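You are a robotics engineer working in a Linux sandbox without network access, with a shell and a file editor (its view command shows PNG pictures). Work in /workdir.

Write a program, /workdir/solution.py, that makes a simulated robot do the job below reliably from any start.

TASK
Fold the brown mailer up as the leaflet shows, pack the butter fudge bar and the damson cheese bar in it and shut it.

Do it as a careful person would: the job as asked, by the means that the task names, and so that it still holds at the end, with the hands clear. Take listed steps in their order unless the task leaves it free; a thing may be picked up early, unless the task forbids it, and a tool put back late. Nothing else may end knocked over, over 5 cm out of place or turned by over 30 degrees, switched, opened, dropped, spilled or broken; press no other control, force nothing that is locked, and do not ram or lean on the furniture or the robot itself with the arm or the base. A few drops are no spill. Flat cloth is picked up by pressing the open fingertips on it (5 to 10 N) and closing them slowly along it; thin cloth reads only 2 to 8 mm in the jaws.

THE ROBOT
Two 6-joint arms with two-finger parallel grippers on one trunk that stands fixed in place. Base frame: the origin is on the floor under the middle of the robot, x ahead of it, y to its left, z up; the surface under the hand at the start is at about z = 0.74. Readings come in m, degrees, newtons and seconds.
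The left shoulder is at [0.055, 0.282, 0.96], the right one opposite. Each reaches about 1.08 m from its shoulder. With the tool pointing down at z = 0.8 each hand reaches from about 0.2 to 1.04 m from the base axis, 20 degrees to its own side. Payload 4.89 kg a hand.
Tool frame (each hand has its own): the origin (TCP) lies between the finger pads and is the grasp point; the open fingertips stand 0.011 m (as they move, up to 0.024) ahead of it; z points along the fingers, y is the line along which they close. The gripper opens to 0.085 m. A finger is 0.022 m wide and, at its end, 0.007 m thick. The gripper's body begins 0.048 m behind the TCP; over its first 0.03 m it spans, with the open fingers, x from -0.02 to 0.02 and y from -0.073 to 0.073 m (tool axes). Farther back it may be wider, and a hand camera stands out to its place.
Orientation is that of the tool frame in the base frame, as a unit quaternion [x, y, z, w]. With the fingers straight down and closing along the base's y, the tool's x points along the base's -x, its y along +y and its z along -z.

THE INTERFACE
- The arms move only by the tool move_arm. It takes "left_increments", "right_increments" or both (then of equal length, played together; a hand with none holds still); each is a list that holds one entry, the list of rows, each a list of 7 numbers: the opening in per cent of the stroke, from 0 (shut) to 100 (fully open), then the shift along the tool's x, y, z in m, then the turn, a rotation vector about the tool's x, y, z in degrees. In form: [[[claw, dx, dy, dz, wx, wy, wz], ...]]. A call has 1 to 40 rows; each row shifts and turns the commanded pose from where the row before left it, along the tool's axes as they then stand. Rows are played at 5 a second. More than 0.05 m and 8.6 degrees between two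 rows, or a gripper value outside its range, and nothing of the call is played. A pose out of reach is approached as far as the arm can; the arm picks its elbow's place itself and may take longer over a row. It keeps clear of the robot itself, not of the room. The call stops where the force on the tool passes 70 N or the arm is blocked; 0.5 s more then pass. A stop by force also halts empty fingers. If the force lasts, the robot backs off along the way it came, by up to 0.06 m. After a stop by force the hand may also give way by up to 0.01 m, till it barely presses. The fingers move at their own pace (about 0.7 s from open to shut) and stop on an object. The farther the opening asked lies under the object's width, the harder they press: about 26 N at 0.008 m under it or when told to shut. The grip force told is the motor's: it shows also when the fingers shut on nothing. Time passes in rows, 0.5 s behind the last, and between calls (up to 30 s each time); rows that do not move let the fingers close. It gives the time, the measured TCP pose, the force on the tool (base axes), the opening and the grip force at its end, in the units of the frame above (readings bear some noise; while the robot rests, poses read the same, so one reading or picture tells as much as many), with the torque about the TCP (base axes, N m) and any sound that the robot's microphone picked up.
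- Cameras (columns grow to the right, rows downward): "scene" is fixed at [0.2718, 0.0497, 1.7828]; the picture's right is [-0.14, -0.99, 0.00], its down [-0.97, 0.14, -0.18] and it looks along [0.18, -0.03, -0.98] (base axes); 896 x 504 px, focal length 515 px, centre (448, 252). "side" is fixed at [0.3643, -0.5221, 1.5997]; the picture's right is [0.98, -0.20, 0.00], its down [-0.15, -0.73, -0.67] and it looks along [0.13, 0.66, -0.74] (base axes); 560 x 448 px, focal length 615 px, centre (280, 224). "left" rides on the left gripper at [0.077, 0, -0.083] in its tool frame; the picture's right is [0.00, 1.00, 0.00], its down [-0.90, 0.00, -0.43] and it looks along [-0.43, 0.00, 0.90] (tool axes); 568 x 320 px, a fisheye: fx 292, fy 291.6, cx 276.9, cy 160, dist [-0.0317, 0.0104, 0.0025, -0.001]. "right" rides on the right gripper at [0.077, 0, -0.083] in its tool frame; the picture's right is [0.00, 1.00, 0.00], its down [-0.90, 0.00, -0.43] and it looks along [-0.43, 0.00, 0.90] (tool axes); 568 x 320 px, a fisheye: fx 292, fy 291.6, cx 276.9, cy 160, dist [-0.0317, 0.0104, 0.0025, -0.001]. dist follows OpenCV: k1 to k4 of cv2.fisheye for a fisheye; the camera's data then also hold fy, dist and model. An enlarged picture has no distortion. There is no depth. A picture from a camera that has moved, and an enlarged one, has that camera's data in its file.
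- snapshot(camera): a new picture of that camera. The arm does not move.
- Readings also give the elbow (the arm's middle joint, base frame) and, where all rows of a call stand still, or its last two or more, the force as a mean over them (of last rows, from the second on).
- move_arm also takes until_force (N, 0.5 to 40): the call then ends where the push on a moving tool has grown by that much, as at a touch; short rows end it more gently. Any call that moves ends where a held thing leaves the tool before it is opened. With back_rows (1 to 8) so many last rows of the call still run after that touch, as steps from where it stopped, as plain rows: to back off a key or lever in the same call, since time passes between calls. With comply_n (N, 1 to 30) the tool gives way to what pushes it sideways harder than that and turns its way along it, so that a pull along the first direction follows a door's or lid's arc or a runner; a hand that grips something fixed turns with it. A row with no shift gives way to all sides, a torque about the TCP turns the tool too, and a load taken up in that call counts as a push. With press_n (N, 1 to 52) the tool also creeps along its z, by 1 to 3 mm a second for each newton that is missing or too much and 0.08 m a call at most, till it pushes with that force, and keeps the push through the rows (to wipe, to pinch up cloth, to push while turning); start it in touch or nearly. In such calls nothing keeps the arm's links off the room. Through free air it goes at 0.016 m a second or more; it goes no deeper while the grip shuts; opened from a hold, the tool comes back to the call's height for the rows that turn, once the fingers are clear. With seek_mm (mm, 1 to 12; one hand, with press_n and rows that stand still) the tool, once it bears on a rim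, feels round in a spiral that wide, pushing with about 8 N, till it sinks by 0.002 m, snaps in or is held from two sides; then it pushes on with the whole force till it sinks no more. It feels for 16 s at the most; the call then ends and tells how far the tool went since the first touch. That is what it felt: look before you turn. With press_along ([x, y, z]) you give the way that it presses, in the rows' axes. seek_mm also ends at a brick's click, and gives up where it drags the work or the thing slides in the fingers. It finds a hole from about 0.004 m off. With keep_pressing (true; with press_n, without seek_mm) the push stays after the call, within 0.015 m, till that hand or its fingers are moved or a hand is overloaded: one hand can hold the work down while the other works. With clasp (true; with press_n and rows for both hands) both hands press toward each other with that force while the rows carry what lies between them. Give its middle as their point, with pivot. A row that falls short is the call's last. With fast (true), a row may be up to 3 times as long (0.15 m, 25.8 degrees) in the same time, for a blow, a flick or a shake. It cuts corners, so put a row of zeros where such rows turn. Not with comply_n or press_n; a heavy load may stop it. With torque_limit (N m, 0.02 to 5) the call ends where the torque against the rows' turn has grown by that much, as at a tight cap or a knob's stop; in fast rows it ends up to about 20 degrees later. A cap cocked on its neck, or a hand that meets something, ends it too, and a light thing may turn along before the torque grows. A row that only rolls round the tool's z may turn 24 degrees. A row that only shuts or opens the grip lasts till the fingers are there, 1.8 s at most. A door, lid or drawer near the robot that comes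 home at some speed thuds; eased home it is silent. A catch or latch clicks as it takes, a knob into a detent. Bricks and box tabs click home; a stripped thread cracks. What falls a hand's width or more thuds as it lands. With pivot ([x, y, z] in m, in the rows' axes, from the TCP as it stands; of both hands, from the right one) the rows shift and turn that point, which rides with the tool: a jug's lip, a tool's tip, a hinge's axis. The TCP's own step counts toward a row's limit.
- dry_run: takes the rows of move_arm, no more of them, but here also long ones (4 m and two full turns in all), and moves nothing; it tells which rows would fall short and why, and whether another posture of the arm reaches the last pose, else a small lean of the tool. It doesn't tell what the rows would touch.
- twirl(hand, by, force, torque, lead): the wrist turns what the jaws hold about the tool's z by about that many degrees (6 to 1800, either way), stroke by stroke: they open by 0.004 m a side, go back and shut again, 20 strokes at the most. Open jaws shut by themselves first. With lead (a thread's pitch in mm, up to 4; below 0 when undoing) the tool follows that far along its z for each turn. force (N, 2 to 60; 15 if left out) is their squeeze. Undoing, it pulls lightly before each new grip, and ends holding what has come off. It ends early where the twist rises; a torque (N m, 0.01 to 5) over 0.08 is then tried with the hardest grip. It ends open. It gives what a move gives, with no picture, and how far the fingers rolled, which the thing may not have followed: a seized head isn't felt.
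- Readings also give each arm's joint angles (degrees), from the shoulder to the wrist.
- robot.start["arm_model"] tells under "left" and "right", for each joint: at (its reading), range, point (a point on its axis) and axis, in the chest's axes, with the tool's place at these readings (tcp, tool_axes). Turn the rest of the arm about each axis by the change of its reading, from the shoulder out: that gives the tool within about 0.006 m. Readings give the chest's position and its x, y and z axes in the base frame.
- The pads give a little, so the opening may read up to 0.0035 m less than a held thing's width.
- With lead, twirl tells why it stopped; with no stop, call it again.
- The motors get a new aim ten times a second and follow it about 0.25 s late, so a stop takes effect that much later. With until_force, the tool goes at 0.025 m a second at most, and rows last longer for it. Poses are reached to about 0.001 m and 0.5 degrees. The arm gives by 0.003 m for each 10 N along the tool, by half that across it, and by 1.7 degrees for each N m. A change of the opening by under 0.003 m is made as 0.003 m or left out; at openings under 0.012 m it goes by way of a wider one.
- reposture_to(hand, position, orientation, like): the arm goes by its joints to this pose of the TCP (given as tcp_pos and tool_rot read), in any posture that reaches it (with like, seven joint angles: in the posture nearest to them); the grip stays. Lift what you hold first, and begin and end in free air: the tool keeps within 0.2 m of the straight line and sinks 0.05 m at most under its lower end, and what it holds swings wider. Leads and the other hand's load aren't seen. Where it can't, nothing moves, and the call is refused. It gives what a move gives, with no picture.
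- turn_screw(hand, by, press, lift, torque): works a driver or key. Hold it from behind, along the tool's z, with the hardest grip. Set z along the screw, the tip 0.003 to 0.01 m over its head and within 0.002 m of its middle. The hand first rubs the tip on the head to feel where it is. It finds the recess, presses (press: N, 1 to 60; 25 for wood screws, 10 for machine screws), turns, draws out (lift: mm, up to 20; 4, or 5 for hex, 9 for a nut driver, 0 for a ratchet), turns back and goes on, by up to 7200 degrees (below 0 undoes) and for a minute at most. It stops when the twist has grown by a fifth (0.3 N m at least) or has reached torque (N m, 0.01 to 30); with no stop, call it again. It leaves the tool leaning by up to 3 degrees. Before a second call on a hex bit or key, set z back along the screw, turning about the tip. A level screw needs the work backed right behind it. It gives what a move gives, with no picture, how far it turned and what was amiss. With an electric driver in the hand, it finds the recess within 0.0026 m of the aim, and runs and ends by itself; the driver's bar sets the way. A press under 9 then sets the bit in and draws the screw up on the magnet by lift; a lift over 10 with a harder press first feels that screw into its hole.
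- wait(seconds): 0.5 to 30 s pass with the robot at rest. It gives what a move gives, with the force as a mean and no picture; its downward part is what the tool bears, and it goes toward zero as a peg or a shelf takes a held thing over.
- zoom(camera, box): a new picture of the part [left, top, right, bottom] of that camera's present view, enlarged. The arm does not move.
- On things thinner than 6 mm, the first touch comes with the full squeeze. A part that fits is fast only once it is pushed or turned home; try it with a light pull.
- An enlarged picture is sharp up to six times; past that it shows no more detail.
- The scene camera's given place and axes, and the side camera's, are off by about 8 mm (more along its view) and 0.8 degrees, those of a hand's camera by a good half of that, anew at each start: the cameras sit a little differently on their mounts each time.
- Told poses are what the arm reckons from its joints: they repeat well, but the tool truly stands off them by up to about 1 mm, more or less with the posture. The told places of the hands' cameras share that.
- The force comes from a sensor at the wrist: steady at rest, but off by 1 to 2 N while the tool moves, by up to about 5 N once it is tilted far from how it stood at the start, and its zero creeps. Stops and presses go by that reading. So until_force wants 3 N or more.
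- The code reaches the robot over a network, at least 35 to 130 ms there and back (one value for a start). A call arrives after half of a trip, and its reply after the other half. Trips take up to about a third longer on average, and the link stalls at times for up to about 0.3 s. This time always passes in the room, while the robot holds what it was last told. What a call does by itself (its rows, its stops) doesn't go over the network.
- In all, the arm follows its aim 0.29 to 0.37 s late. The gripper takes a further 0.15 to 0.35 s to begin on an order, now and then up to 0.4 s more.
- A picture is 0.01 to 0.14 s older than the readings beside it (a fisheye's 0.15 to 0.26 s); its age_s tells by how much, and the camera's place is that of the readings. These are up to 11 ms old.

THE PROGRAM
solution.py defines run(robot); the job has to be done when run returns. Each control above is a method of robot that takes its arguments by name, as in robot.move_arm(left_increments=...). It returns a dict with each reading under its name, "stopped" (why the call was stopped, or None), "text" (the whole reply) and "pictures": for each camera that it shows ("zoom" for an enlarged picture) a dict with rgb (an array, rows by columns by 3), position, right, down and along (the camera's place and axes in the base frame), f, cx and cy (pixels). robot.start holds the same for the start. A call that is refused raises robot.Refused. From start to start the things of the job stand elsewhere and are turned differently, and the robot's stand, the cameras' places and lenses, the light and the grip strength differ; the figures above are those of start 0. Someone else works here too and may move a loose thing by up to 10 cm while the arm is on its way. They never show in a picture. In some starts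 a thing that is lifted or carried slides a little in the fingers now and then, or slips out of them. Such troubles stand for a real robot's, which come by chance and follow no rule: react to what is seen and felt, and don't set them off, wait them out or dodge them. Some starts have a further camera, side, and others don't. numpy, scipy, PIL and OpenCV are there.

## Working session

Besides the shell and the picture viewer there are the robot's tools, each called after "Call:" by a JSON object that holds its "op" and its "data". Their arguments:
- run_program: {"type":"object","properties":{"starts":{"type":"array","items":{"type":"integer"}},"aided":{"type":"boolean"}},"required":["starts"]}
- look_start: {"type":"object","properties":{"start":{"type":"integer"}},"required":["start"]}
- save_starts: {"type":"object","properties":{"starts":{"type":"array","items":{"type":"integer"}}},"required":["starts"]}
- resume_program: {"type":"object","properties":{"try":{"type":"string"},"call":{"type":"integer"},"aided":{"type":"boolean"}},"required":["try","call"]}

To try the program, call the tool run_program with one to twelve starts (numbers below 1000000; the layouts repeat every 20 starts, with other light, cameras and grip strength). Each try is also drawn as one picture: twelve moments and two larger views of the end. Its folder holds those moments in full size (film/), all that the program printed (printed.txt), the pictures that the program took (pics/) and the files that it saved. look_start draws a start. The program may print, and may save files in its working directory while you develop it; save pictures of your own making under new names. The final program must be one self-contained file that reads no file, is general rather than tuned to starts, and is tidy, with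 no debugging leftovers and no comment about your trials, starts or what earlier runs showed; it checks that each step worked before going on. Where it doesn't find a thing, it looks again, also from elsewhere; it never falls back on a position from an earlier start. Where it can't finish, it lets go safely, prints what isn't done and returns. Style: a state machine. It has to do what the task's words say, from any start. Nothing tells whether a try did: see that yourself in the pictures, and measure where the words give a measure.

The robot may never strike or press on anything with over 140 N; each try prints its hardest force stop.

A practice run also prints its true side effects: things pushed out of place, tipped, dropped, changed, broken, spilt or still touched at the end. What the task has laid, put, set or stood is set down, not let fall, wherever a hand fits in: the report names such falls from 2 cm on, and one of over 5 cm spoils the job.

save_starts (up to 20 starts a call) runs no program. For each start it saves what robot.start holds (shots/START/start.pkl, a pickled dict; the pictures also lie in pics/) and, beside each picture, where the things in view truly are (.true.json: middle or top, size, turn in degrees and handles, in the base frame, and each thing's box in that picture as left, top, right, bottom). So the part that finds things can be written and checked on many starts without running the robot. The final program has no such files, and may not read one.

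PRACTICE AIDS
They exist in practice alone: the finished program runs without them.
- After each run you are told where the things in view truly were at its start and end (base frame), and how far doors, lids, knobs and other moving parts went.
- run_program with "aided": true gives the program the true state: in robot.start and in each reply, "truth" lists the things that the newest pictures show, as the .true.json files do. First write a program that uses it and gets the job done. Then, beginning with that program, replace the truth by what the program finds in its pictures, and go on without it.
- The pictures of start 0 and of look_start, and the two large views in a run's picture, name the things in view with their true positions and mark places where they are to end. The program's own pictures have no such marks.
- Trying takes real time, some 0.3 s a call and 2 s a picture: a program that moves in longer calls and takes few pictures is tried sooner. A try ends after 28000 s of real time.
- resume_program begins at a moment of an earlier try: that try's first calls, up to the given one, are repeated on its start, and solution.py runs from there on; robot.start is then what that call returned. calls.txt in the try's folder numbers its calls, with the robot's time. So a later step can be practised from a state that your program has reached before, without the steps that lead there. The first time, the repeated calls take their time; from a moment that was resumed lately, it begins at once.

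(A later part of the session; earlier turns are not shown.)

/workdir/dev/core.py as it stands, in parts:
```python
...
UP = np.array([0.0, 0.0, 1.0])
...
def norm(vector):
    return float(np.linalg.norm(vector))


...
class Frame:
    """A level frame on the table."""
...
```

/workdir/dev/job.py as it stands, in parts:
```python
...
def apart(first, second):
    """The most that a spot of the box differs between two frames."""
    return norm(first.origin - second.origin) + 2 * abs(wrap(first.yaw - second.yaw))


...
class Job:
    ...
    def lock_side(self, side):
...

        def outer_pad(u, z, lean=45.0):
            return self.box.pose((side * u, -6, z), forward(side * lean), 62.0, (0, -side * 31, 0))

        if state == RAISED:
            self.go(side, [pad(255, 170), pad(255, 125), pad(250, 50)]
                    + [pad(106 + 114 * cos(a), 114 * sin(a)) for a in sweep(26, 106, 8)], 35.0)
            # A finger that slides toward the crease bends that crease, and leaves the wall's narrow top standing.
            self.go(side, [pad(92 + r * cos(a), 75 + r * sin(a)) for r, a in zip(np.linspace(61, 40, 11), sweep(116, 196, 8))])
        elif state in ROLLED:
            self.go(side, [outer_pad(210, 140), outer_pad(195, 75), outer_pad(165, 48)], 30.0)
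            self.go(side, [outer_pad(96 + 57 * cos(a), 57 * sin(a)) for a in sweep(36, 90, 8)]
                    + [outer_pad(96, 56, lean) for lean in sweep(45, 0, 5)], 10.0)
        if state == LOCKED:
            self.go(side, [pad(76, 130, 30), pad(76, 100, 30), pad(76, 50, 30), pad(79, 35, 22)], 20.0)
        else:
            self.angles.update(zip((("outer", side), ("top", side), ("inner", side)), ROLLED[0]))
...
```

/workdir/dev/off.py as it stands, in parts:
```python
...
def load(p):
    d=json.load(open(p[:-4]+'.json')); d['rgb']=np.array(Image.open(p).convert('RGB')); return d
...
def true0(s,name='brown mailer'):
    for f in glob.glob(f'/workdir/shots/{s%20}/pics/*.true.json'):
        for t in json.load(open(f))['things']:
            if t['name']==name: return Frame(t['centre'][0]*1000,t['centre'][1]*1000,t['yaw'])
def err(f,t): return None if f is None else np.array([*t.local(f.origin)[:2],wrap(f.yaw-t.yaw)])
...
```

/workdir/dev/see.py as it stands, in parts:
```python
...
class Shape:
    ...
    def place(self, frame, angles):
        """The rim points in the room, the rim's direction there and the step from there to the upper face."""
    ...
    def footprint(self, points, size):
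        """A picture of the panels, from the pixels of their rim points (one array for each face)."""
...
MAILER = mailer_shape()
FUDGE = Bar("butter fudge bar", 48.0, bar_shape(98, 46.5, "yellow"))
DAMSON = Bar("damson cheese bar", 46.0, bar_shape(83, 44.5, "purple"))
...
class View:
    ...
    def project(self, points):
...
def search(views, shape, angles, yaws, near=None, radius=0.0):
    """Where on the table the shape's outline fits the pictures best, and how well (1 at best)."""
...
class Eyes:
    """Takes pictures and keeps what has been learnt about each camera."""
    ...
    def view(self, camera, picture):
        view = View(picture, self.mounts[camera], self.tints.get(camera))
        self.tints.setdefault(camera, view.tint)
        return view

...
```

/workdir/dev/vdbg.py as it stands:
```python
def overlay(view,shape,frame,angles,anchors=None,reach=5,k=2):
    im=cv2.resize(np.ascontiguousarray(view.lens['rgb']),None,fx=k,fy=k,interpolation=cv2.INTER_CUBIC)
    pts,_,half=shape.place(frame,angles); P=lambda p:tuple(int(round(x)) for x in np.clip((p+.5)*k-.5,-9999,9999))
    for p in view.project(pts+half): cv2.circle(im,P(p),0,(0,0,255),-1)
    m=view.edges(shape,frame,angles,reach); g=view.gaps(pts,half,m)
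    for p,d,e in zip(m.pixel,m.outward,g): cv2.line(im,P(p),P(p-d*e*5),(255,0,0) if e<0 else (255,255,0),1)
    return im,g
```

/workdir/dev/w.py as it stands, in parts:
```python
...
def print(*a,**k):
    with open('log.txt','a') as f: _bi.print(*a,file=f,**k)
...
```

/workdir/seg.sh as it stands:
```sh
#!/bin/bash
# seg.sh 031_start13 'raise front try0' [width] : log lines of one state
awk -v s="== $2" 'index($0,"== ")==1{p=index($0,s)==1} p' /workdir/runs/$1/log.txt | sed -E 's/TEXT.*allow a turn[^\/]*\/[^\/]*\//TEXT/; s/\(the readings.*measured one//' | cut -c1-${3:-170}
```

```bash
cd /workdir; ./seg.sh 035_start13 'lock right' 220; grep -H "limit" runs/035_start{0,11}/log.txt | cut -c1-250
```

```text
== lock right try0 call 213 t=403 cpu=11
408s [lF37] r(104,-6,110) F1.5,0.1,0.5 o62 | BW88 FW88 LBE90 LFE90 LIW95 LOW90 LWT84 RFE90 RIW28 ROW90 RWT11 @1,0,1 y-0 
410s [lF36] r(84,-6,68) e-0,0,4 F2.5,-1.5,11.1 o63 | FW88 LBE90 LFE90 LIW95 LOW90 LWT84 RBE88 RFE88 RIW22 ROW73 RWT6 @1,0,1 y-0 
415s l(-34,-9,6) e-2,-1,14 F-4.3,-3.5,35.6 [rF6] | BW88 FW88 LBE90 LFE90 LIW95 LOW90 LWT84 RBE89 RFE89 RIW16 ROW81 RWT3 @-7,2,1 y-0 
   TEXT left joints allow a turn about the tool's z of: [120.0, -220.0] / stops so far: 1, the hardest at 77 N
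415s [lF36] r(75,-3,68) F1.6,2.0,5.6 o47 STOP stopped in row 8 (right hand): the force on the tool passed its limit at 77 N (the readings are from after the stop); the commanded pose is now the me | BW88 FW88 LBE90 LFE90
Could not lock the right wall: the right hand was stopped: stopped in row 8 (right hand): the force on the tool passed its limit at 77 N .
419s [lF35] r(73,-5,160) e1,-2,-1 o60 | BW88 FW88 LBE90 LFE90 LIW95 LOW90 LWT84 RFE84 RIW14 TF2 @-7,3,1 y-0 
421s [lF36] r(74,-5,249) o60 | BW88 FW88 LBE90 LFE90 LIW95 LOW90 LWT84 RBE84 RFE84 TF2 @-7,3,1 y-0 
424s [lF35] r(254,-10,213) o85 | BW88 FW87 LBE90 LFE90 LIW95 LOW90 LWT84 RBE84 RFE84 ROW45 @-7,3,1 y-0 
426s l(-70,-11,109) | BW88 FW88 LBE90 LFE90 LIW95 LOW90 LWT84 RFE84 RIW14 TF2 @-7,3,1 y-0 
== lock right try1 call 221 t=426 cpu=11
429s l(-255,-11,214) o85 r(255,-9,215) o85 | LBE90 LFE90 LIW95 LOW90 LWT84 RBE84 RFE84 RIW14 ROW45 @-7,3,1 y-0 
  fit#224 b n2 moved 7.4 err 0.6,0.1,0.3
431s l(-71,-12,101) | BW88 FW88 LBE90 LFE90 LIW95 LOW90 LWT84 RFE84 RIW14 TF2 @-1,-0,1 y-0 
433s l(-35,-13,17) | BW88 FW88 LBE90 LFE90 LIW95 LOW90 LWT84 RBE84 RFE84 ROW45 @-1,-0,1 y-0 
434s l(-35,-12,7) STOP touch | BW88 FW88 LBE90 LFE90 LIW95 LOW90 LWT84 RBE84 RFE84 ROW45 @-1,-0,1 y-0 
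436s l(-35,-12,6) e-1,-3,14 F-2.3,-6.4,34.5 | BW88 FW87 LBE90 LFE90 LIW95 LOW90 LWT84 RBE84 RFE84 ROW45 @-1,-0,1 y-0 
440s [lF35] r(150,-6,191) o85 | BW88 FW87 LBE90 LFE90 LIW95 LOW90 LWT84 RFE84 RIW14 @-1,-0,1 y-0 
  side 1 40/1/18 true 45/1old/14
445s [lF34] r(105,-7,110) F1.8,-0.4,0.5 o62 | BW88 FW87 LBE90 LFE90 LIW95 LOW90 LWT84 RFE90 RIW27 ROW90 RWT10 @-1,-0,1 y-0 
448s [lF37] r(83,-7,64) e-1,-1,0 F-0.4,-1.9,1.9 o62 | BW88 FW87 LBE90 LFE90 LIW95 LOW90 LWT84 RBE89 RFE89 RIW94 ROW84 RWT16 @-1,-0,1 y-0 
454s l(-34,-12,6) e-1,-2,14 F-1.7,-5.5,35.4 | BW88 FW87 LBE90 LFE90 LIW95 LOW90 LWT84 RBE90 RFE90 RIW131 ROW90 RWT32 @4,-1,1 y-0 
455s [lF36] r(89,-7,26) e-3,-1,-1 F-6.5,-0.4,-2.2 o21 | BW88 FW87 LBE90 LFE90 LIW95 LOW90 LWT84 RBE90 RFE90 RIW132 ROW90 RWT33 @4,-1,1 y-0 
456s [lF36] r(91,17,24) e-2,-1,2 F-4.7,-0.7,4.5 o20 | BW88 FW87 LBE90 LFE90 LIW95 LOW90 LWT84 RBE90 RFE90 RIW129 ROW90 RWT40 @4,-1,1 y-0 
458s [lF36] r(98,17,21) e-3,-1,-1 F-8.4,-1.3,-1.8 o21 | BW88 FW87 LBE90 LFE90 LIW95 LOW90 LWT84 RBE90 RFE90 RIW124 ROW90 RWT53 @4,-1,1 y-0 
462s [lF34] r(99,16,12) e-6,-2,23 F-14.0,-4.4,57.6 o20 | BW88 FW88 LBE90 LFE90 LIW95 LOW90 LWT84 RBE90 RFE90 RIW86 ROW90 RWT94 @4,-1,1 y-0 heard: click, click 
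465s [lF36] r(122,-10,141) F-0.5,-1.1,-0.8 o26 | BW89 FW88 LBE90 LFE90 LIW95 LOW90 LWT84 RIW86 ROW90 RWT93 @4,-1,1 y-0 
467s [lF36] r(149,-5,191) e-1,-0,1 o85 | BW89 FW88 LBE90 LFE90 LIW95 LOW90 LWT84 RFE90 RIW86 @4,-1,1 y-0 
  side 1 90/86/94 true 90/93/86
```

```bash
cd /workdir; grep -HE "fit#" runs/03[45]_start*/log.txt | awk '{m=$6; if (m<0 || m>15) print}' | sed -E 's/runs\///; s/\/log.txt//' | cut -c1-100 | tr '\n' ';' | cut -c1-3500; echo; grep -H bared runs/03[45]_start*/log.txt | head; cat dev/k3.py; cat dev/k4.py; sed -n 1,60p dev/rj.py
```

```text
034_start15:  fit#184 b n2 moved 25.5 err -0.3,0.5,-0.8;034_start16:  fit#214 b n1 moved 27.9 err -0.6,0.2,-0.2;034_start16:  fit#252 d n1 moved -1.0 err None;034_start5:  fit#339 d n1 moved -1.0 err None;034_start9:  fit#22 b n2 moved 29.5 err -0.1,-0.5,0.6;035_start0:  fit#245 b n1 moved 19.7 err -0.1,-0.1,0.5;035_start12:  fit#14 d n1 moved -1.0 err None;035_start12:  fit#267 b n1 moved -1.0 err None;035_start14:  fit#228 b n1 moved -1.0 err None;035_start14:  fit#232 b n1 moved 26.1 err -0.5,-0.5,-0.3;035_start15:  fit#214 b n1 moved 18.8 err -1.1,2.3,0.7;035_start15:  fit#220 b n1 moved -1.0 err None;

from rj import *
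from multiprocessing import Pool
ST={'R':((40,86),(0,15),(18,47)),'A':((52,90),(38,70),(74,135)),'B':((50,90),(54,94),(34,70)),'C':((36,90),(50,94),(51,100)),'D':((46,90),(8,25),(55,105))}
def one(a):
    st,top,stiff,eu=a
    S,job,ns=make({**EARS,**dict(zip([(p,1) for p in('outer','top','inner')],ST[st]))},each={'top':top},stiff=stiff,err=(eu,0,0)); ns['Dbg'].quiet=True; S.rec=False
    log=[]; mv=ns['Rig'].move; job.attempt=int(st!='R')
    def m(s,p,*a,**k):
        r=mv(s,p,*a,**k); th=[np.degrees(S.d.qpos[S.qa[S.names.index('right '+n)]]) for n in('outer wall','wall top','inner wall')]; F=job.box.axes.T@s.force(1)
        if sum(th)>150 and 1 in p and job.holder: log.append(f"{th[1]:.0f}/{th[2]:.0f}s{sum(th):.0f}"+(f"F{F[0]:.0f},{F[2]:.0f}" if abs(F).max()>4 else ''))
        return r
    ns['Rig'].move=m
    try: job.lock_side(1)
    except ns['Failed'] as e: log.append(str(e))
    return f"{a} {'OK' if job.rig.clicks else '--'} slid{(S.pose('base')[0][1]+.03)*-1000:.0f} "+' '.join(log)
if __name__=='__main__':
    for l in Pool(2).imap(one,eval(sys.argv[1])): print(l[:230])
from rj import *
import time
S,job,ns=make({}); ns["Dbg"].quiet=False; rec=[]; mv=ns['Rig'].move; name='raise front'
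def m(s,p,*a,**k):
    for h,path in p.items():
        for q in path: rec.append((name,h,np.round(job.box.local(q.pos)),np.round(ns['Rotation'].from_matrix(job.box.axes.T@q.rot).as_rotvec(),3)))
    return mv(s,p,*a,**k)
ns['Rig'].move=m
while name:
    st=ns['STATES'][name]
    try: st.action(job,*st.arguments); print(name,round(S.d.time),end='; '); name=st.then; job.attempt=0
    except ns['Failed'] as e:
        print('\nFAIL',name,e,ns['short'](S.reply())); job.attempt+=1; job.back_off()
        if job.attempt==2: break
print(ns['short'](S.reply())); pickle.dump(rec,open('/tmp/way.pk','wb')); print(len(rec))
"""Run Job steps in the replica with perfect vision."""
import sys; sys.path.insert(0,'/workdir/dev')
from sim import *
SRC=lambda:''.join(open('/workdir/dev/'+f).read() for f in ['core.py','dbg.py','see.py','job.py'])
def tname(n):
    S={-1:'left',1:'right'}
    if isinstance(n,str): return {'front':'front wall','back':'back wall','lid':'lid','tuck':'tuck flap'}[n]
    return S[n[1]]+' '+{'ear':('front ear' if n[-1]<0 else 'back ear'),'wing':'lid wing','outer':'outer wall','top':'wall top','inner':'inner wall'}[n[0]]
EARS={'front':(86,159),'back':(86,159),**{('ear',a,b):(83,160) for a in(1,-1) for b in(1,-1)}}
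def make(angles=EARS,c=(.48,-.03),err=(0,0,0),edit='',**k):
    k={'mut':.6,'muc':.6,'bars':((.5,.42,0),(.5,-.45,0)),'leaf':.6,**k}
    S=Sim(c,-90,**k); ns={}; exec(SRC()+edit,ns)
    for n,(a,p) in angles.items():
        i=S.names.index(tname(n)); S.d.qpos[S.qa[i]]=np.radians(a); S.peak[i]=p; S.rest[i]=a
    S.run(.3); S.start=S.reply(); S.rec=True
    job=ns['Job'](S); job.angles={n:a for n,(a,p) in angles.items()}
    class V:
        def moved_since(s,e): return False
    job.eyes.snap=lambda c:V()
    def locate():
        job.look(); t=S.reply()['truth'][0]; job.box=ns['Dbg'].B=ns['Frame'](t['centre'][0]*1000+err[1],t['centre'][1]*1000-err[0],t['yaw']+err[2])
    def gauge(n,*a,**k):
        job.look(); job.angles[n]=np.degrees(S.d.qpos[S.qa[S.names.index(tname(n))]]); return job.angles[n]
    def side_state(side,states):
        job.go(side,[job.box.pose((side*150,-5,190),ns['forward'](side*12),85)]*3)
        N=[(p,side) for p in('outer','top','inner')]; th=np.array([np.degrees(S.d.qpos[S.qa[S.names.index(tname(n))]]) for n in N]); job.angles.update(zip(N,th))
        return min(states,key=lambda s:np.abs(np.cumsum(s)-np.cumsum(th))[[0,2]].sum())
    job.side_state=side_state
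    def sib(hand,bar):
        job.go(hand,[job.over_box(hand*12,-10,130,50)]*3); return abs(job.box.local(tb(bar).origin)[0])<80
    job.shows_in_box=sib
    def tb(bar):
        t=S.reply()['truth'][1+(bar is ns['DAMSON'])]; return ns['Frame'](t['centre'][0]*1000,t['centre'][1]*1000,t['yaw'])
    def aim_at_bar(hand,bar,height):
        job.bars[bar]=tb(bar); job.go(hand,[job.over_bar(job.bars[bar],height,80)]*3); return job.bars[bar]
    job.aim_at_bar=aim_at_bar; ns['fit']=lambda v,shape,*a,**k:tb(ns['FUDGE'] if shape is ns['FUDGE'].shape else ns['DAMSON'])
    job.box=ns['Dbg'].B=ns['Frame'](c[0]*1000,c[1]*1000,-90); job.locate=locate; job.gauge=gauge
    return S,job,ns
def film(S,t0,t1,az=180,el=10,span=.3,at=(0,0,.8),n=8,c=(.48,-.03)):
    S.film('/workdir/pics/f.png',t0,min(t1,S.d.time),n,at=(c[0]+at[0],c[1]+at[1],at[2]),span=span,views=((az,el),))
```

```bash
cd /workdir/dev; cp job.py job_035.py; cp core.py core_035.py; cp see.py see_035.py
C="[('R',t,s,e) for t in (0.8,1.0,1.3) for s in (1.0,1.3) for e in (-2,2)]"
for r in 61 57; do sed "s/np.linspace(61, 40, 11)/np.linspace($r, 40, 11)/" job_035.py > job.py; echo r=$r; timeout 280 python3 k3.py "$C" | cut -c1-150; done; cp job_035.py job.py
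grep -h -A2 "lock .* try0" ../runs/035_start*/log.txt | grep -E "^[0-9]+s" | sed -E 's/.*([lr])\(([-0-9,]+)\).*\|/\1 \2/' | awk '{s=$1" "$2; S=($1=="l")?"L":"R"; for(i=3;i<=NF;i++) if($i ~ "^"S"(IW|OW|WT)") s=s" "$i; printf "%s%s", s, (NR%2?" -> ":"\n")}'
```

```text
r=61
('R', 0.8, 1.0, -2) OK slid1 14/96s193 39/130s259F-5,-3 48/125s264 56/124s270F-15,-1 91/90s270F-15,52 90/90s270 90/90s270
('R', 0.8, 1.0, 2) OK slid1 14/97s194 47/127s265F-5,-4 55/123s268 57/123s270F-15,1 91/90s270F-15,52 90/90s270 90/90s270
('R', 0.8, 1.3, -2) OK slid1 14/96s193 37/131s258F-6,-4 46/126s263 55/124s270F-15,-0 91/90s270F-14,52 90/90s270 90/90s270
('R', 0.8, 1.3, 2) OK slid0 14/97s194 45/129s264F-6,-5 53/124s268 56/123s270F-15,1 91/90s270F-15,52 90/90s270 90/90s270
('R', 1.0, 1.0, -2) OK slid0 10/100s193 37/131s258F-6,-4 46/127s263 55/125s270F-15,-0 91/90s270F-15,52 90/90s270 90/90s270
('R', 1.0, 1.0, 2) OK slid0 10/101s194 45/129s264F-6,-5 53/125s268 56/124s270F-15,1 91/90s270F-15,52 90/90s270 90/90s270
('R', 1.0, 1.3, -2) OK slid1 10/100s193 35/133s258F-8,-4 44/128s263 53/126s270F-15,-0 91/90s270F-15,52 90/90s270 90/90s270
('R', 1.0, 1.3, 2) OK slid0 10/101s194 41/131s263F-8,-6 51/126s267 54/125s270F-15,2 91/90s270F-15,52 90/90s270 90/90s270
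('R', 1.3, 1.0, -2) OK slid0 8/102s193 34/133s257F-8,-4 43/129s262 53/127s270F-15,-0 91/90s270F-15,52 90/90s270 90/90s270
('R', 1.3, 1.0, 2) OK slid0 8/103s194 40/132s262F-9,-6 50/127s267 53/126s270F-15,2 91/90s270F-15,52 90/90s270 90/90s270
('R', 1.3, 1.3, -2) OK slid1 8/102s192 31/135s256F-10,-4 38/132s261F-5,5 51/128s270F-15,0 91/90s270F-15,52 90/90s270 90/90s270
('R', 1.3, 1.3, 2) OK slid1 8/103s193 35/135s261F-11,-6 45/130s266F-5,4 52/128s270F-15,2 91/90s270F-15,52 90/90s270 90/90s270
r=57
('R', 0.8, 1.0, -2) OK slid1 14/96s194 39/130s259F-5,-3 48/125s264 56/124s270F-15,-1 91/90s270F-15,52 90/90s270 90/90s270
('R', 0.8, 1.0, 2) OK slid1 14/97s195 47/127s265F-5,-4 55/123s268 57/123s270F-15,1 91/90s270F-15,52 90/90s270 90/90s270
('R', 0.8, 1.3, -2) OK slid1 14/95s193 37/131s258F-6,-4 46/126s263 55/124s270F-15,-0 91/90s270F-15,52 90/90s270 90/90s270
('R', 0.8, 1.3, 2) OK slid1 14/96s194 45/129s264F-6,-5 53/124s268 56/123s270F-15,1 91/90s270F-14,52 90/90s270 90/90s270
('R', 1.0, 1.0, -2) OK slid1 11/99s194 37/131s258F-6,-4 46/127s263 55/125s270F-15,-0 91/90s270F-15,52 90/90s270 90/90s270
('R', 1.0, 1.0, 2) OK slid0 11/100s195 45/129s264F-6,-5 53/125s268 56/124s270F-15,1 91/90s270F-14,52 90/90s270 90/90s270
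('R', 1.0, 1.3, -2) OK slid1 11/99s193 35/133s258F-8,-4 44/128s263 53/126s270F-15,-0 91/90s270F-15,52 90/90s270 90/90s270
('R', 1.0, 1.3, 2) OK slid0 11/100s194 42/131s263F-8,-6 51/126s267 54/125s270F-15,2 91/90s270F-15,52 90/90s270 90/90s270
('R', 1.3, 1.0, -2) OK slid0 8/101s193 34/133s257F-8,-4 43/129s262 53/127s270F-15,-0 91/90s270F-14,52 90/90s270 90/90s270
('R', 1.3, 1.0, 2) OK slid0 8/102s195 40/132s262F-8,-6 50/127s267 53/126s270F-15,2 91/90s270F-15,52 90/90s270 90/90s270
('R', 1.3, 1.3, -2) OK slid1 8/101s193 31/135s256F-10,-4 39/132s261F-5,5 51/128s270F-15,0 91/90s270F-15,52 90/90s270 90/90s270
('R', 1.3, 1.3, 2) OK slid1 8/102s194 35/135s260F-11,-5 45/130s265F-5,5 52/128s270F-15,2 91/90s270F-14,52 90/90s270 90/90s270
l -106,-6,110 LIW30 LOW90 LWT7 -> l -85,-6,64 LIW98 LOW84 LWT13
r 106,-5,110 RIW28 ROW90 RWT9 -> r 85,-5,64 RIW96 ROW84 RWT14
l -105,-7,110 LIW29 LOW90 LWT10 -> l -83,-6,65 LIW96 LOW84 LWT14
r 105,-6,110 RIW28 ROW90 RWT9 -> r 83,-5,65 RIW96 ROW84 RWT14
l -107,-5,109 LIW29 LOW90 LWT7 -> l -85,-5,65 LIW97 LOW84 LWT13
r 106,-5,110 RIW30 ROW90 RWT8 -> r 85,-5,64 RIW98 ROW84 RWT13
l -106,-5,110 LIW28 LOW90 LWT8 -> l -85,-5,64 LIW98 LOW84 LWT13
r 106,-6,109 RIW31 ROW90 RWT9 -> r 84,-6,63 RIW99 ROW84 RWT13
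l -105,-6,110 LIW29 LOW90 LWT7 -> l -84,-5,64 LIW98 LOW84 LWT13
r 107,-6,110 RIW29 ROW90 RWT9 -> r 85,-5,65 RIW98 ROW84 RWT13
l -107,-6,110 LIW27 LOW90 LWT8 -> l -85,-6,65 LIW96 LOW83 LWT14
r 104,-6,110 RIW28 ROW90 RWT11 -> r 84,-6,68 RIW22 ROW73 RWT6
l -106,-5,110 LIW28 LOW90 LWT9 -> l -84,-5,65 LIW95 LOW84 LWT14
r 106,-5,110 RIW29 ROW90 RWT8 -> r 85,-5,64 RIW98 ROW84 RWT13
l -106,-5,110 LIW28 LOW90 LWT8 -> l -85,-5,65 LIW97 LOW84 LWT13
r 106,-6,109 RIW30 ROW90 RWT8 -> r 84,-5,64 RIW97 ROW84 RWT13
l -106,-5,110 LIW29 LOW90 LWT9 -> l -85,-5,64 LIW98 LOW83 LWT13
r 106,-7,110 RIW28 ROW90 RWT8 -> r 85,-8,65 RIW97 ROW84 RWT13
l -106,-6,109 LIW30 LOW90 LWT8 -> l -85,-6,64 LIW98 LOW84 LWT13
r 106,-6,109 RIW30 ROW90 RWT7 -> r 84,-6,64 RIW97 ROW84 RWT13
l -105,-5,107 LIW30 LOW90 LWT9 -> l -85,-6,65 LIW97 LOW84 LWT13
r 107,-6,110 RIW28 ROW90 RWT8 -> r 85,-6,65 RIW97 ROW83 RWT13
l -107,-4,110 LIW28 LOW90 LWT8 -> l -86,-4,65 LIW97 LOW84 LWT14
r 107,-6,109 RIW28 ROW90 RWT9 -> r 85,-6,64 RIW97 ROW84 RWT14
```

```bash
cd /workdir; for s in 0 11 13; do grep -n -B3 -A2 "stops so far" runs/035_start$s/log.txt | head -8 | sed -E 's/TEXT.*allow a turn[^\/]*\//TEXT/' | cut -c1-190; echo; done; grep -c "" runs/035_start0/calls.txt; grep -n -i "70 N\|limit" runs/035_start{0,11,13}/calls.txt | cut -c1-300 | head; head -30 runs/035_start0/printed.txt
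```

```text
209-408s [lF37] r(104,-6,110) F1.5,0.1,0.5 o62 | BW88 FW88 LBE90 LFE90 LIW95 LOW90 LWT84 RFE90 RIW28 ROW90 RWT11 @1,0,1 y-0 
210-410s [lF36] r(84,-6,68) e-0,0,4 F2.5,-1.5,11.1 o63 | FW88 LBE90 LFE90 LIW95 LOW90 LWT84 RBE88 RFE88 RIW22 ROW73 RWT6 @1,0,1 y-0 
211-415s l(-34,-9,6) e-2,-1,14 F-4.3,-3.5,35.6 [rF6] | BW88 FW88 LBE90 LFE90 LIW95 LOW90 LWT84 RBE89 RFE89 RIW16 ROW81 RWT3 @-7,2,1 y-0 
212:   TEXT stops so far: 1, the hardest at 77 N
213-415s [lF36] r(75,-3,68) F1.6,2.0,5.6 o47 STOP stopped in row 8 (right hand): the force on the tool passed its limit at 77 N (the readings are from after the stop); the commanded pose is 
214-Could not lock the right wall: the right hand was stopped: stopped in row 8 (right hand): the force on the tool passed its limit at 77 N (the readings are from after the stop); the comma

350
```

```bash
cd /workdir; for s in 0 11; do ./seg.sh 035_start$s 'lock left' 170 | cut -c1-170; ./seg.sh 035_start$s 'lock right' 170 | cut -c1-170;  done | sed -E 's/(BW|FW|[LR][BF]E)[0-9]+ //g'; grep -n "stopped in\|hardest" runs/035_start{0,11}/log.txt | cut -c1-200 | head -5;  sed -n 1,3p runs/035_start0/calls.txt | cut -c1-200
```

```text
== lock left try0 call 191 t=380 cpu=12
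385s l(-106,-6,110) F-1.3,-0.7,1.2 o62 [rF38] | LIW30 LOW90 LWT7 @-1,0,1 y-0 
388s l(-85,-6,64) F-0.1,0.5,2.3 o62 [rF37] | LIW98 LOW84 LWT13 @-1,0,1 y-0 
394s l(-91,-7,25) e1,-1,-2 F6.6,-0.8,-2.1 o20 [rF37] | LIW125 LOW90 LWT46 @-1,0,1 y-0 
395s l(-93,18,24) e-0,-0,2 F3.1,-0.1,3.8 o20 [rF37] | LIW124 LOW90 LWT52 @-1,0,1 y-0 
398s l(-97,18,22) e5,0,1 F13.6,0.4,1.5 o21 [rF37] | LIW121 LOW90 LWT59 @-1,0,1 y-0 
401s l(-96,16,13) e6,-0,23 F14.2,-0.1,58.4 o20 [rF36] | LIW92 LOW90 LWT89 @-1,0,1 y-0 heard: click, click 
404s l(-123,-10,141) o26 [rF38] | LIW92 LOW90 LWT88 @-1,0,1 y-0 
405s l(-150,-5,191) o85 [rF37] | LIW92 LOW90 @-1,0,1 y-0 
  side -1 90/86/94 true 90/88/92
== lock right try0 call 222 t=445 cpu=12
450s [lF36] r(106,-5,110) F1.2,0.6,0.3 o62 | LIW92 LOW90 LWT88 RIW28 ROW90 RWT9 @-0,0,1 y-1 
453s [lF36] r(85,-5,64) F-0.9,-0.0,1.6 o62 | LIW92 LOW90 LWT88 RIW96 ROW84 RWT14 @-0,0,1 y-1 
460s l(-35,-12,7) e-1,-2,14 F-2.4,-6.0,36.1 | LIW92 LOW90 LWT88 RIW131 ROW90 RWT32 @4,0,1 y0 
461s [lF36] r(89,-6,27) e-2,-0,-0 F-5.8,2.5,-0.4 o21 | LIW92 LOW90 LWT88 RIW132 ROW90 RWT32 @4,0,1 y0 
462s [lF36] r(90,17,23) e-2,-1,1 F-4.6,-2.1,2.5 o20 | LIW92 LOW90 LWT88 RIW129 ROW90 RWT39 @4,0,1 y0 
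465s [lF36] r(98,17,21) e-3,-0,-2 F-8.7,-0.3,-3.8 o21 | LIW92 LOW90 LWT88 RIW125 ROW90 RWT51 @4,0,1 y0 
468s [lF35] r(99,15,12) e-5,0,21 F-12.4,0.1,53.7 o20 | LIW92 LOW90 LWT88 RIW86 ROW90 RWT95 @5,1,1 y0 heard: click, click 
471s [lF37] r(123,-9,140) o26 | LIW92 LOW90 LWT88 RIW86 ROW90 RWT93 @5,1,1 y0 
473s [lF36] r(151,-5,190) F-1.4,0.2,-0.2 o85 | LIW92 LOW90 LWT88 RIW86 @5,1,1 y0 
  side 1 90/86/94 true 90/93/86
== lock left try0 call 173 t=331 cpu=10
336s l(-106,-5,110) o62 [rF35] | LIW28 LOW90 LWT8 @0,0,1 y0 
339s l(-85,-5,64) F0.4,0.3,1.4 o62 [rF35] | LIW98 LOW84 LWT13 @0,0,1 y0 
343s l(-90,-5,25) e2,1,-2 F8.5,0.5,-4.6 o20 [rF35] | LIW126 LOW90 LWT46 @0,0,1 y0 
345s l(-92,20,24) e1,2,2 F1.6,0.5,3.2 o20 [rF35] | LIW124 LOW90 LWT52 @0,0,1 y0 
347s l(-97,20,23) e6,0,0 F15.1,0.8,0.2 o21 [rF37] | LIW121 LOW90 LWT58 @-1,0,1 y0 
351s l(-96,18,12) e6,-0,23 F13.8,-0.2,56.7 o20 [rF35] | LIW89 LOW90 LWT91 @-1,0,1 y0 heard: click, click 
353s l(-123,-10,141) o26 [rF37] | LIW90 LOW90 LWT90 @-1,0,1 y0 
354s l(-151,-5,191) o85 [rF36] | LIW90 LOW90 @-1,0,1 y0 
  side -1 90/86/94 true 90/90/90
== lock right try0 call 203 t=393 cpu=10
398s [lF37] r(106,-6,109) o62 | LIW90 LOW90 LWT90 RIW31 ROW90 RWT9 @2,-0,1 y0 
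401s [lF36] r(84,-6,63) o62 | LIW90 LOW90 LWT90 RIW99 ROW84 RWT13 @2,-0,1 y0 
407s [lF36] r(90,-7,25) e-2,-0,-2 F-10.9,-1.0,-5.0 o20 | LIW90 LOW90 LWT90 RIW130 ROW90 RWT40 @2,-0,1 y0 
411s l(-35,-11,7) e-1,-3,15 F-2.0,-6.9,36.7 [rF-3] | LIW90 LOW90 LWT90 RIW129 ROW90 RWT36 @7,-0,1 y0 
412s [lF37] r(92,18,23) e-1,-0,1 F-2.1,-2.1,0.1 o20 | LIW90 LOW90 LWT90 RIW129 ROW90 RWT39 @7,-0,1 y0 
414s [lF37] r(101,18,21) e-3,0,-3 F-8.2,0.6,-7.3 o20 | LIW90 LOW90 LWT90 RIW124 ROW90 RWT53 @7,-0,1 y0 
417s [lF36] r(102,16,13) e-5,-1,22 F-13.6,-2.5,55.7 o20 | LIW90 LOW90 LWT90 RIW87 ROW90 RWT93 @7,-0,1 y0 heard: click, click 
421s [lF36] r(122,-10,139) F-0.2,-0.4,-1.3 o26 | LIW90 LOW90 LWT90 RIW87 ROW90 RWT93 @7,-0,1 y0 
422s [lF37] r(149,-5,190) F-0.7,-0.8,-1.2 o85 | LIW90 LOW90 LWT90 RIW87 RWT93 @7,-0,1 y0 
  side 1 90/86/94 true 90/93/87
1 3.8 s move_arm
2 3.9 s snapshot
3 4.0 s snapshot
```

Call:
{"op": "save_starts", "data": {"starts": [100,101,102,103,104,105,106,107,108,109,110,111,112,113,114,115,116,117,118,119]}}

```text
shots/100: start.pkl, pics/000_scene.true.json, pics/000_right.true.json, pics/000_left.true.json, pics/000_side.true.json
shots/101: start.pkl, pics/000_scene.true.json, pics/000_right.true.json, pics/000_left.true.json, pics/000_side.true.json
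shots/102: start.pkl, pics/000_scene.true.json, pics/000_right.true.json, pics/000_left.true.json, pics/000_side.true.json
shots/103: start.pkl, pics/000_scene.true.json, pics/000_right.true.json, pics/000_left.true.json, pics/000_side.true.json
shots/104: start.pkl, pics/000_scene.true.json, pics/000_right.true.json, pics/000_left.true.json, pics/000_side.true.json
shots/105: start.pkl, pics/000_scene.true.json, pics/000_right.true.json, pics/000_left.true.json, pics/000_side.true.json
shots/106: start.pkl, pics/000_scene.true.json, pics/000_right.true.json, pics/000_left.true.json, pics/000_side.true.json
shots/107: start.pkl, pics/000_scene.true.json, pics/000_right.true.json, pics/000_left.true.json, pics/000_side.true.json
shots/108: start.pkl, pics/000_scene.true.json, pics/000_right.true.json, pics/000_left.true.json, pics/000_side.true.json
shots/109: start.pkl, pics/000_scene.true.json, pics/000_right.true.json, pics/000_left.true.json, pics/000_side.true.json
shots/110: start.pkl, pics/000_scene.true.json, pics/000_right.true.json, pics/000_left.true.json, pics/000_side.true.json
shots/111: start.pkl, pics/000_scene.true.json, pics/000_right.true.json, pics/000_left.true.json, pics/000_side.true.json
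shots/112: start.pkl, pics/000_scene.true.json, pics/000_right.true.json, pics/000_left.true.json, pics/000_side.true.json
shots/113: start.pkl, pics/000_scene.true.json, pics/000_right.true.json, pics/000_left.true.json, pics/000_side.true.json
shots/114: start.pkl, pics/000_scene.true.json, pics/000_right.true.json, pics/000_left.true.json, pics/000_side.true.json
shots/115: start.pkl, pics/000_scene.true.json, pics/000_right.true.json, pics/000_left.true.json, pics/000_side.true.json
shots/116: start.pkl, pics/000_scene.true.json, pics/000_right.true.json, pics/000_left.true.json, pics/000_side.true.json
shots/117: start.pkl, pics/000_scene.true.json, pics/000_right.true.json, pics/000_left.true.json, pics/000_side.true.json
shots/118: start.pkl, pics/000_scene.true.json, pics/000_right.true.json, pics/000_left.true.json, pics/000_side.true.json
shots/119: start.pkl, pics/000_scene.true.json, pics/000_right.true.json, pics/000_left.true.json, pics/000_side.true.json
```

```bash
cd /workdir; cat dev/off.py; ls shots | tr '\n' ' '; ls shots/0 shots/0/pics
```

```text
import json,glob,os,sys,time
from PIL import Image
for f in ('core.py','see.py','vdbg.py','job.py'): exec(open('/workdir/dev/'+f).read())
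np.set_printoptions(precision=2,suppress=True,linewidth=200)
def load(p):
    d=json.load(open(p[:-4]+'.json')); d['rgb']=np.array(Image.open(p).convert('RGB')); return d
def cam(p): return os.path.basename(p)[:-4].split('_')[1]
def pics(run,lo,hi): return [p for p in sorted(glob.glob(f'/workdir/runs/{run}/pics/*.png')) if lo<=int(os.path.basename(p).split('_')[0])<=hi and cam(p)!='side']
def true0(s,name='brown mailer'):
    for f in glob.glob(f'/workdir/shots/{s%20}/pics/*.true.json'):
        for t in json.load(open(f))['things']:
            if t['name']==name: return Frame(t['centre'][0]*1000,t['centre'][1]*1000,t['yaw'])
def err(f,t): return None if f is None else np.array([*t.local(f.origin)[:2],wrap(f.yaw-t.yaw)])
def tile(ims,cols,name='/workdir/pics/o.png'):
    h=max(i.shape[0] for i in ims); w=max(i.shape[1] for i in ims); rows=-(-len(ims)//cols); o=np.zeros((rows*h,cols*w,3),np.uint8)
    for n,i in enumerate(ims): o[n//cols*h:n//cols*h+i.shape[0],n%cols*w:n%cols*w+i.shape[1]]=i
    Image.fromarray(o).save(name)
import pickle,zlib
def state(run,call):
    f=sorted(glob.glob(f'/workdir/runs/{run}/state_{call:04d}*'))[0]; d=pickle.loads(zlib.decompress(open(f,'rb').read()))
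    E=Eyes(None); E.tints=d['_tints']
    for k,v in d['_mounts'].items(): E.mounts[k][:len(v)]=v
    return d,E,Frame(*d['_box'])
def anchors(springy):
    firm=[None]
    for n,p in MAILER.panels.items():
        if n not in springy and p.parent in firm: firm.append(n)
    return firm
0 1 10 100 101 102 103 104 105 106 107 108 109 11 110 111 112 113 114 115 116 117 118 119 12 13 14 15 16 17 18 19 2 3 4 5 6 7 8 9 shots/0:
pics
start.pkl

shots/0/pics:
000_left.json
000_left.png
000_left.true.json
000_right.json
000_right.png
000_right.true.json
000_scene.json
000_scene.png
000_scene.true.json
000_side.json
000_side.png
000_side.true.json
```

Call:
{"op": "save_starts", "data": {"starts": [120,121,122,123,124,125,126,127,128,129,130,131,132,133,134,135,136,137,138,139]}}

```text
shots/120: start.pkl, pics/000_scene.true.json, pics/000_right.true.json, pics/000_left.true.json, pics/000_side.true.json
shots/121: start.pkl, pics/000_scene.true.json, pics/000_right.true.json, pics/000_left.true.json, pics/000_side.true.json
shots/122: start.pkl, pics/000_scene.true.json, pics/000_right.true.json, pics/000_left.true.json, pics/000_side.true.json
shots/123: start.pkl, pics/000_scene.true.json, pics/000_right.true.json, pics/000_left.true.json, pics/000_side.true.json
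shots/124: start.pkl, pics/000_scene.true.json, pics/000_right.true.json, pics/000_left.true.json, pics/000_side.true.json
shots/125: start.pkl, pics/000_scene.true.json, pics/000_right.true.json, pics/000_left.true.json, pics/000_side.true.json
shots/126: start.pkl, pics/000_scene.true.json, pics/000_right.true.json, pics/000_left.true.json, pics/000_side.true.json
shots/127: start.pkl, pics/000_scene.true.json, pics/000_right.true.json, pics/000_left.true.json, pics/000_side.true.json
shots/128: start.pkl, pics/000_scene.true.json, pics/000_right.true.json, pics/000_left.true.json, pics/000_side.true.json
shots/129: start.pkl, pics/000_scene.true.json, pics/000_right.true.json, pics/000_left.true.json, pics/000_side.true.json
shots/130: start.pkl, pics/000_scene.true.json, pics/000_right.true.json, pics/000_left.true.json, pics/000_side.true.json
shots/131: start.pkl, pics/000_scene.true.json, pics/000_right.true.json, pics/000_left.true.json, pics/000_side.true.json
shots/132: start.pkl, pics/000_scene.true.json, pics/000_right.true.json, pics/000_left.true.json, pics/000_side.true.json
shots/133: start.pkl, pics/000_scene.true.json, pics/000_right.true.json, pics/000_left.true.json, pics/000_side.true.json
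shots/134: start.pkl, pics/000_scene.true.json, pics/000_right.true.json, pics/000_left.true.json, pics/000_side.true.json
shots/135: start.pkl, pics/000_scene.true.json, pics/000_right.true.json, pics/000_left.true.json, pics/000_side.true.json
shots/136: start.pkl, pics/000_scene.true.json, pics/000_right.true.json, pics/000_left.true.json, pics/000_side.true.json
shots/137: start.pkl, pics/000_scene.true.json, pics/000_right.true.json, pics/000_left.true.json, pics/000_side.true.json
shots/138: start.pkl, pics/000_scene.true.json, pics/000_right.true.json, pics/000_left.true.json, pics/000_side.true.json
shots/139: start.pkl, pics/000_scene.true.json, pics/000_right.true.json, pics/000_left.true.json, pics/000_side.true.json
```

```bash
cd /workdir/dev; cat > c1.py <<'E'
from off import *
def things(s):
    o={}
    for f in glob.glob(f'/workdir/shots/{s}/pics/*.true.json'):
        for t in json.load(open(f))['things']: o[t['name']]=t
    return o
def fr(t): return Frame(t['centre'][0]*1000,t['centre'][1]*1000,t['yaw'])
ims=[]
for s in eval(sys.argv[1]):
    T=things(s); E=Eyes(None); V=[E.view(c,load(f'/workdir/shots/{s}/pics/000_{c}.png')) for c in('scene','left','right')]
    g,sc=search(V,MAILER,{},np.arange(-180,180,4)); line=f"{s} same{apart(fr(T['brown mailer']),true0(s)):.0f} box {sc:.2f} {np.round(err(g,fr(T['brown mailer']))).astype(int)}"
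    for b in(FUDGE,DAMSON):
        g,sc=search(V,b.shape,{},np.arange(-90,90,6)); line+=f" {b.name[0]} {sc:.2f} "+(f"{norm(g.origin-fr(T[b.name]).origin):.0f}" if b.name in T else '?')
    line+=' card%'
    for v in V:
        p,_,h=MAILER.place(fr(T['brown mailer']),{}); m=cv2.erode(MAILER.footprint([v.project(p)],v.size),np.ones((15,15),np.uint8))>0
        line+=f" {v.colours['card'][m].mean():.2f}" if m.sum()>300 else '  - '
    print(line,' tint',np.round(V[1].tint,2))
E
python3 c1.py "range(100,120)" 2>&1 | cut -c1-170
```

```text
100 same0 box 0.53 [-11  12  -1] b 0.37 20 d 0.38 17 card% 1.00 1.00 1.00  tint [-0.08  0.25  5.07]
101 same1 box 0.70 [5 2 1] b 0.23 3 d 0.20 4 card% 0.89 0.99 1.00  tint [-0.16  0.23  5.01]
102 same0 box 0.59 [13 -4  2] b 0.32 8 d 0.45 3 card% 0.99 1.00 1.00  tint [-0.05  0.25  5.09]
103 same0 box 0.77 [-1 -4 -2] b 0.33 9 d 0.54 6 card% 1.00 1.00 0.97  tint [-0.12  0.22  4.95]
104 same0 box 0.86 [-6 -1  1] b 0.69 3 d 0.62 2 card% 1.00 1.00 1.00  tint [-0.05  0.26  4.95]
105 same0 box 0.80 [ 2  3 -1] b 0.39 19 d 0.40 12 card% 0.97 0.93 0.93  tint [-0.12  0.22  4.97]
106 same0 box 0.68 [-2 -3 -2] b 0.37 9 d 0.51 9 card% 0.99 0.98 1.00  tint [-0.07  0.27  4.97]
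107 same0 box 0.81 [-7  0 -1] b 0.68 1 d 0.65 5 card% 1.00 1.00 0.99  tint [-0.01  0.33  4.96]
108 same0 box 0.72 [-6 -4  0] b 0.42 15 d 0.29 5 card% 0.94 0.97 0.93  tint [-0.07  0.29  5.07]
109 same0 box 0.65 [10  4 -1] b 0.78 9 d 0.38 13 card% 1.00 0.99 1.00  tint [-0.03  0.28  5.14]
110 same0 box 0.78 [-2 10 -1] b 0.44 2 d 0.54 8 card% 0.98 1.00 0.98  tint [-0.11  0.22  4.91]
111 same1 box 0.77 [3 5 1] b 0.44 24 d 0.40 5 card% 0.97 0.99 0.99  tint [-0.11  0.23  5.1 ]
112 same0 box 0.78 [1 3 2] b 0.25 24 d 0.28 9 card% 0.97 1.00 0.99  tint [-0.1   0.23  5.12]
113 same0 box 0.63 [9 3 3] b 0.60 3 d 0.43 4 card% 1.00 1.00 1.00  tint [-0.11  0.23  4.97]
114 same0 box 0.68 [-9 10 -2] b 0.45 10 d 0.37 21 card% 0.97 0.95 0.99  tint [-0.14  0.17  4.94]
115 same1 box 0.66 [6 2 1] b 0.31 6 d 0.40 13 card% 1.00 1.00 1.00  tint [-0.03  0.26  5.04]
116 same0 box 0.76 [-4  7 -1] b 0.27 8 d 0.46 5 card% 1.00 1.00 1.00  tint [-0.06  0.24  5.23]
117 same0 box 0.78 [-3  5  1] b 0.42 11 d 0.23 3 card% 0.96 0.96 0.98  tint [-0.13  0.19  5.19]
118 same0 box 0.76 [ 7 -3  0] b 0.69 11 d 0.49 2 card% 0.99 1.00 1.00  tint [-0.14  0.21  5.19]
119 same0 box 0.57 [ 0 -4  0] b 0.23 543 d 0.43 4 card% 0.95 1.00 0.98  tint [-0.12  0.23  5.1 ]
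```

```bash
cd /workdir/dev; diff job.py job_035.py && echo same; python3 c1.py "range(120,140)" 2>&1 | cut -c1-170
cat > c2.py <<'E'
from off import *
def things(s):
    o={}
    for f in glob.glob(f'/workdir/shots/{s}/pics/*.true.json'):
        for t in json.load(open(f))['things']: o[t['name']]=t
    return o
def fr(t): return Frame(t['centre'][0]*1000,t['centre'][1]*1000,t['yaw'])
rows=[]
for s in [*range(20),*range(100,140)]:
    T=things(s); E=Eyes(None)
    for c in('scene','left','right'):
        v=E.view(c,load(f'/workdir/shots/{s}/pics/000_{c}.png'))
        for b in(FUDGE,DAMSON):
            if b.name not in T: continue
            g,sc=search([v],b.shape,{},np.arange(-90,90,6)); d=norm(g.origin-fr(T[b.name]).origin)
            px=v.project(fr(T[b.name]).origin+UP*20)
            if 30<px[0]<v.size[1]-30 and 30<px[1]<v.size[0]-30: rows.append((c!='scene',b.name[0],round(sc,2),round(d),s,c[0]))
for hand in(0,1):
    for b in'bd':
        r=sorted(x for x in rows if x[0]==hand and x[1]==b); print(hand,b,len(r),'median',r[len(r)//2][2],'low',[x[2:] for x in r[:12]])
E
python3 c2.py
```

```text
same
120 same0 box 0.55 [ 3 -7 -1] b 0.33 30 d 0.33 16 card% 0.99 1.00 1.00  tint [-0.12  0.22  5.02]
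121 same1 box 0.91 [-3 -3  1] b 0.42 5 d 0.56 4 card% 1.00 0.99 1.00  tint [-0.04  0.25  5.05]
122 same0 box 0.61 [-1 -2 -2] b 0.52 12 d 0.58 3 card% 0.99 1.00 1.00  tint [-0.14  0.21  4.93]
123 same0 box 0.76 [-1 -4 -2] b 0.35 9 d 0.34 4 card% 0.99 1.00 0.99  tint [-0.1   0.28  4.94]
124 same1 box 0.80 [-2 -2  1] b 0.38 5 d 0.43 2 card% 0.99 0.99 1.00  tint [-0.06  0.27  5.03]
125 same0 box 0.71 [ 3 -1 -1] b 0.29 15 d 0.38 8 card% 0.97 0.99 0.95  tint [-0.09  0.23  5.14]
126 same0 box 0.79 [ 3  4 -2] b 0.42 18 d 0.49 9 card% 0.99 0.98 0.99  tint [-0.11  0.2   5.28]
127 same0 box 0.74 [-6 12 -1] b 0.41 1 d 0.51 7 card% 1.00 1.00 1.00  tint [-0.13  0.25  4.88]
128 same0 box 0.79 [-6 -4  0] b 0.48 9 d 0.63 9 card% 1.00 0.96 0.93  tint [-0.09  0.18  5.02]
129 same0 box 0.69 [ 7  3 -1] b 0.54 9 d 0.26 8 card% 0.98 1.00 1.00  tint [-0.12  0.24  4.93]
130 same0 box 0.78 [-9  9 -1] b 0.29 20 d 0.62 13 card% 0.99 1.00 1.00  tint [-0.13  0.2   5.16]
131 same1 box 0.89 [7 0 1] b 0.32 6 d 0.59 5 card% 1.00 1.00 1.00  tint [-0.13  0.23  5.  ]
132 same0 box 0.86 [ 6 -3  2] b 0.62 4 d 0.68 6 card% 1.00 0.99 0.99  tint [-0.08  0.24  4.99]
133 same0 box 0.60 [-4 -3 -1] b 0.49 10 d 0.50 13 card% 1.00 1.00 0.97  tint [-0.06  0.28  4.87]
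134 same0 box 0.73 [-2  5 -2] b 0.30 2 d 0.32 13 card% 0.99 1.00 0.99  tint [-0.03  0.28  5.09]
135 same0 box 0.76 [ 6 -3  1] b 0.56 13 d 0.49 8 card% 1.00 1.00 1.00  tint [-0.09  0.24  5.02]
136 same0 box 0.78 [-1 -2 -1] b 0.53 9 d 0.56 1 card% 1.00 1.00 1.00  tint [-0.1   0.21  5.04]
137 same0 box 0.83 [ 3 -5  1] b 0.26 8 d 0.55 5 card% 1.00 1.00 0.97  tint [-0.07  0.27  5.1 ]
138 same0 box 0.66 [-1  6  0] b 0.33 5 d 0.38 8 card% 1.00 1.00 1.00  tint [-0.08  0.3   5.07]
139 same0 box 0.66 [ 15 -20   0] b 0.17 599 d 0.17 7 card% 0.97 0.99 1.00  tint [-0.1   0.21  5.13]
0 b 60 median 0.67 low [(0.21, 270, 8, 's'), (0.21, 610, 14, 's'), (0.23, 270, 117, 's'), (0.26, 482, 124, 's'), (0.34, 5, 121, 's'), (0.35, 17, 116, 's'), (0.41, 13, 129, 's'), (0.43, 25, 114, 's'), (0.48, 9, 123, 's'), (0.48, 15, 136, 's'), (0.49, 12, 137, 's'), (0.49, 13, 126, 's')]
0 d 60 median 0.72 low [(0.0, 453, 110, 's'), (0.3, 7, 111, 's'), (0.33, 33, 101, 's'), (0.34, 19, 134, 's'), (0.36, 1, 135, 's'), (0.43, 11, 14, 's'), (0.43, 18, 124, 's'), (0.45, 25, 125, 's'), (0.47, 4, 103, 's'), (0.51, 10, 1, 's'), (0.52, 8, 129, 's'), (0.52, 10, 105, 's')]
1 b 56 median 0.65 low [(0.38, 3, 4, 'l'), (0.38, 12, 12, 'l'), (0.42, 32, 8, 'r'), (0.44, 31, 128, 'r'), (0.47, 16, 106, 'l'), (0.48, 16, 126, 'l'), (0.48, 27, 5, 'r'), (0.48, 28, 105, 'r'), (0.48, 28, 125, 'r'), (0.49, 9, 137, 'l'), (0.5, 1, 127, 'l'), (0.5, 6, 125, 'l')]
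1 d 55 median 0.72 low [(0.46, 9, 106, 'l'), (0.52, 11, 126, 'l'), (0.55, 14, 116, 'l'), (0.59, 7, 119, 'l'), (0.6, 8, 136, 'l'), (0.61, 3, 122, 'l'), (0.62, 4, 136, 'r'), (0.62, 18, 2, 'l'), (0.63, 9, 116, 'r'), (0.63, 12, 105, 'r'), (0.65, 5, 5, 'r'), (0.66, 9, 125, 'r')]
```

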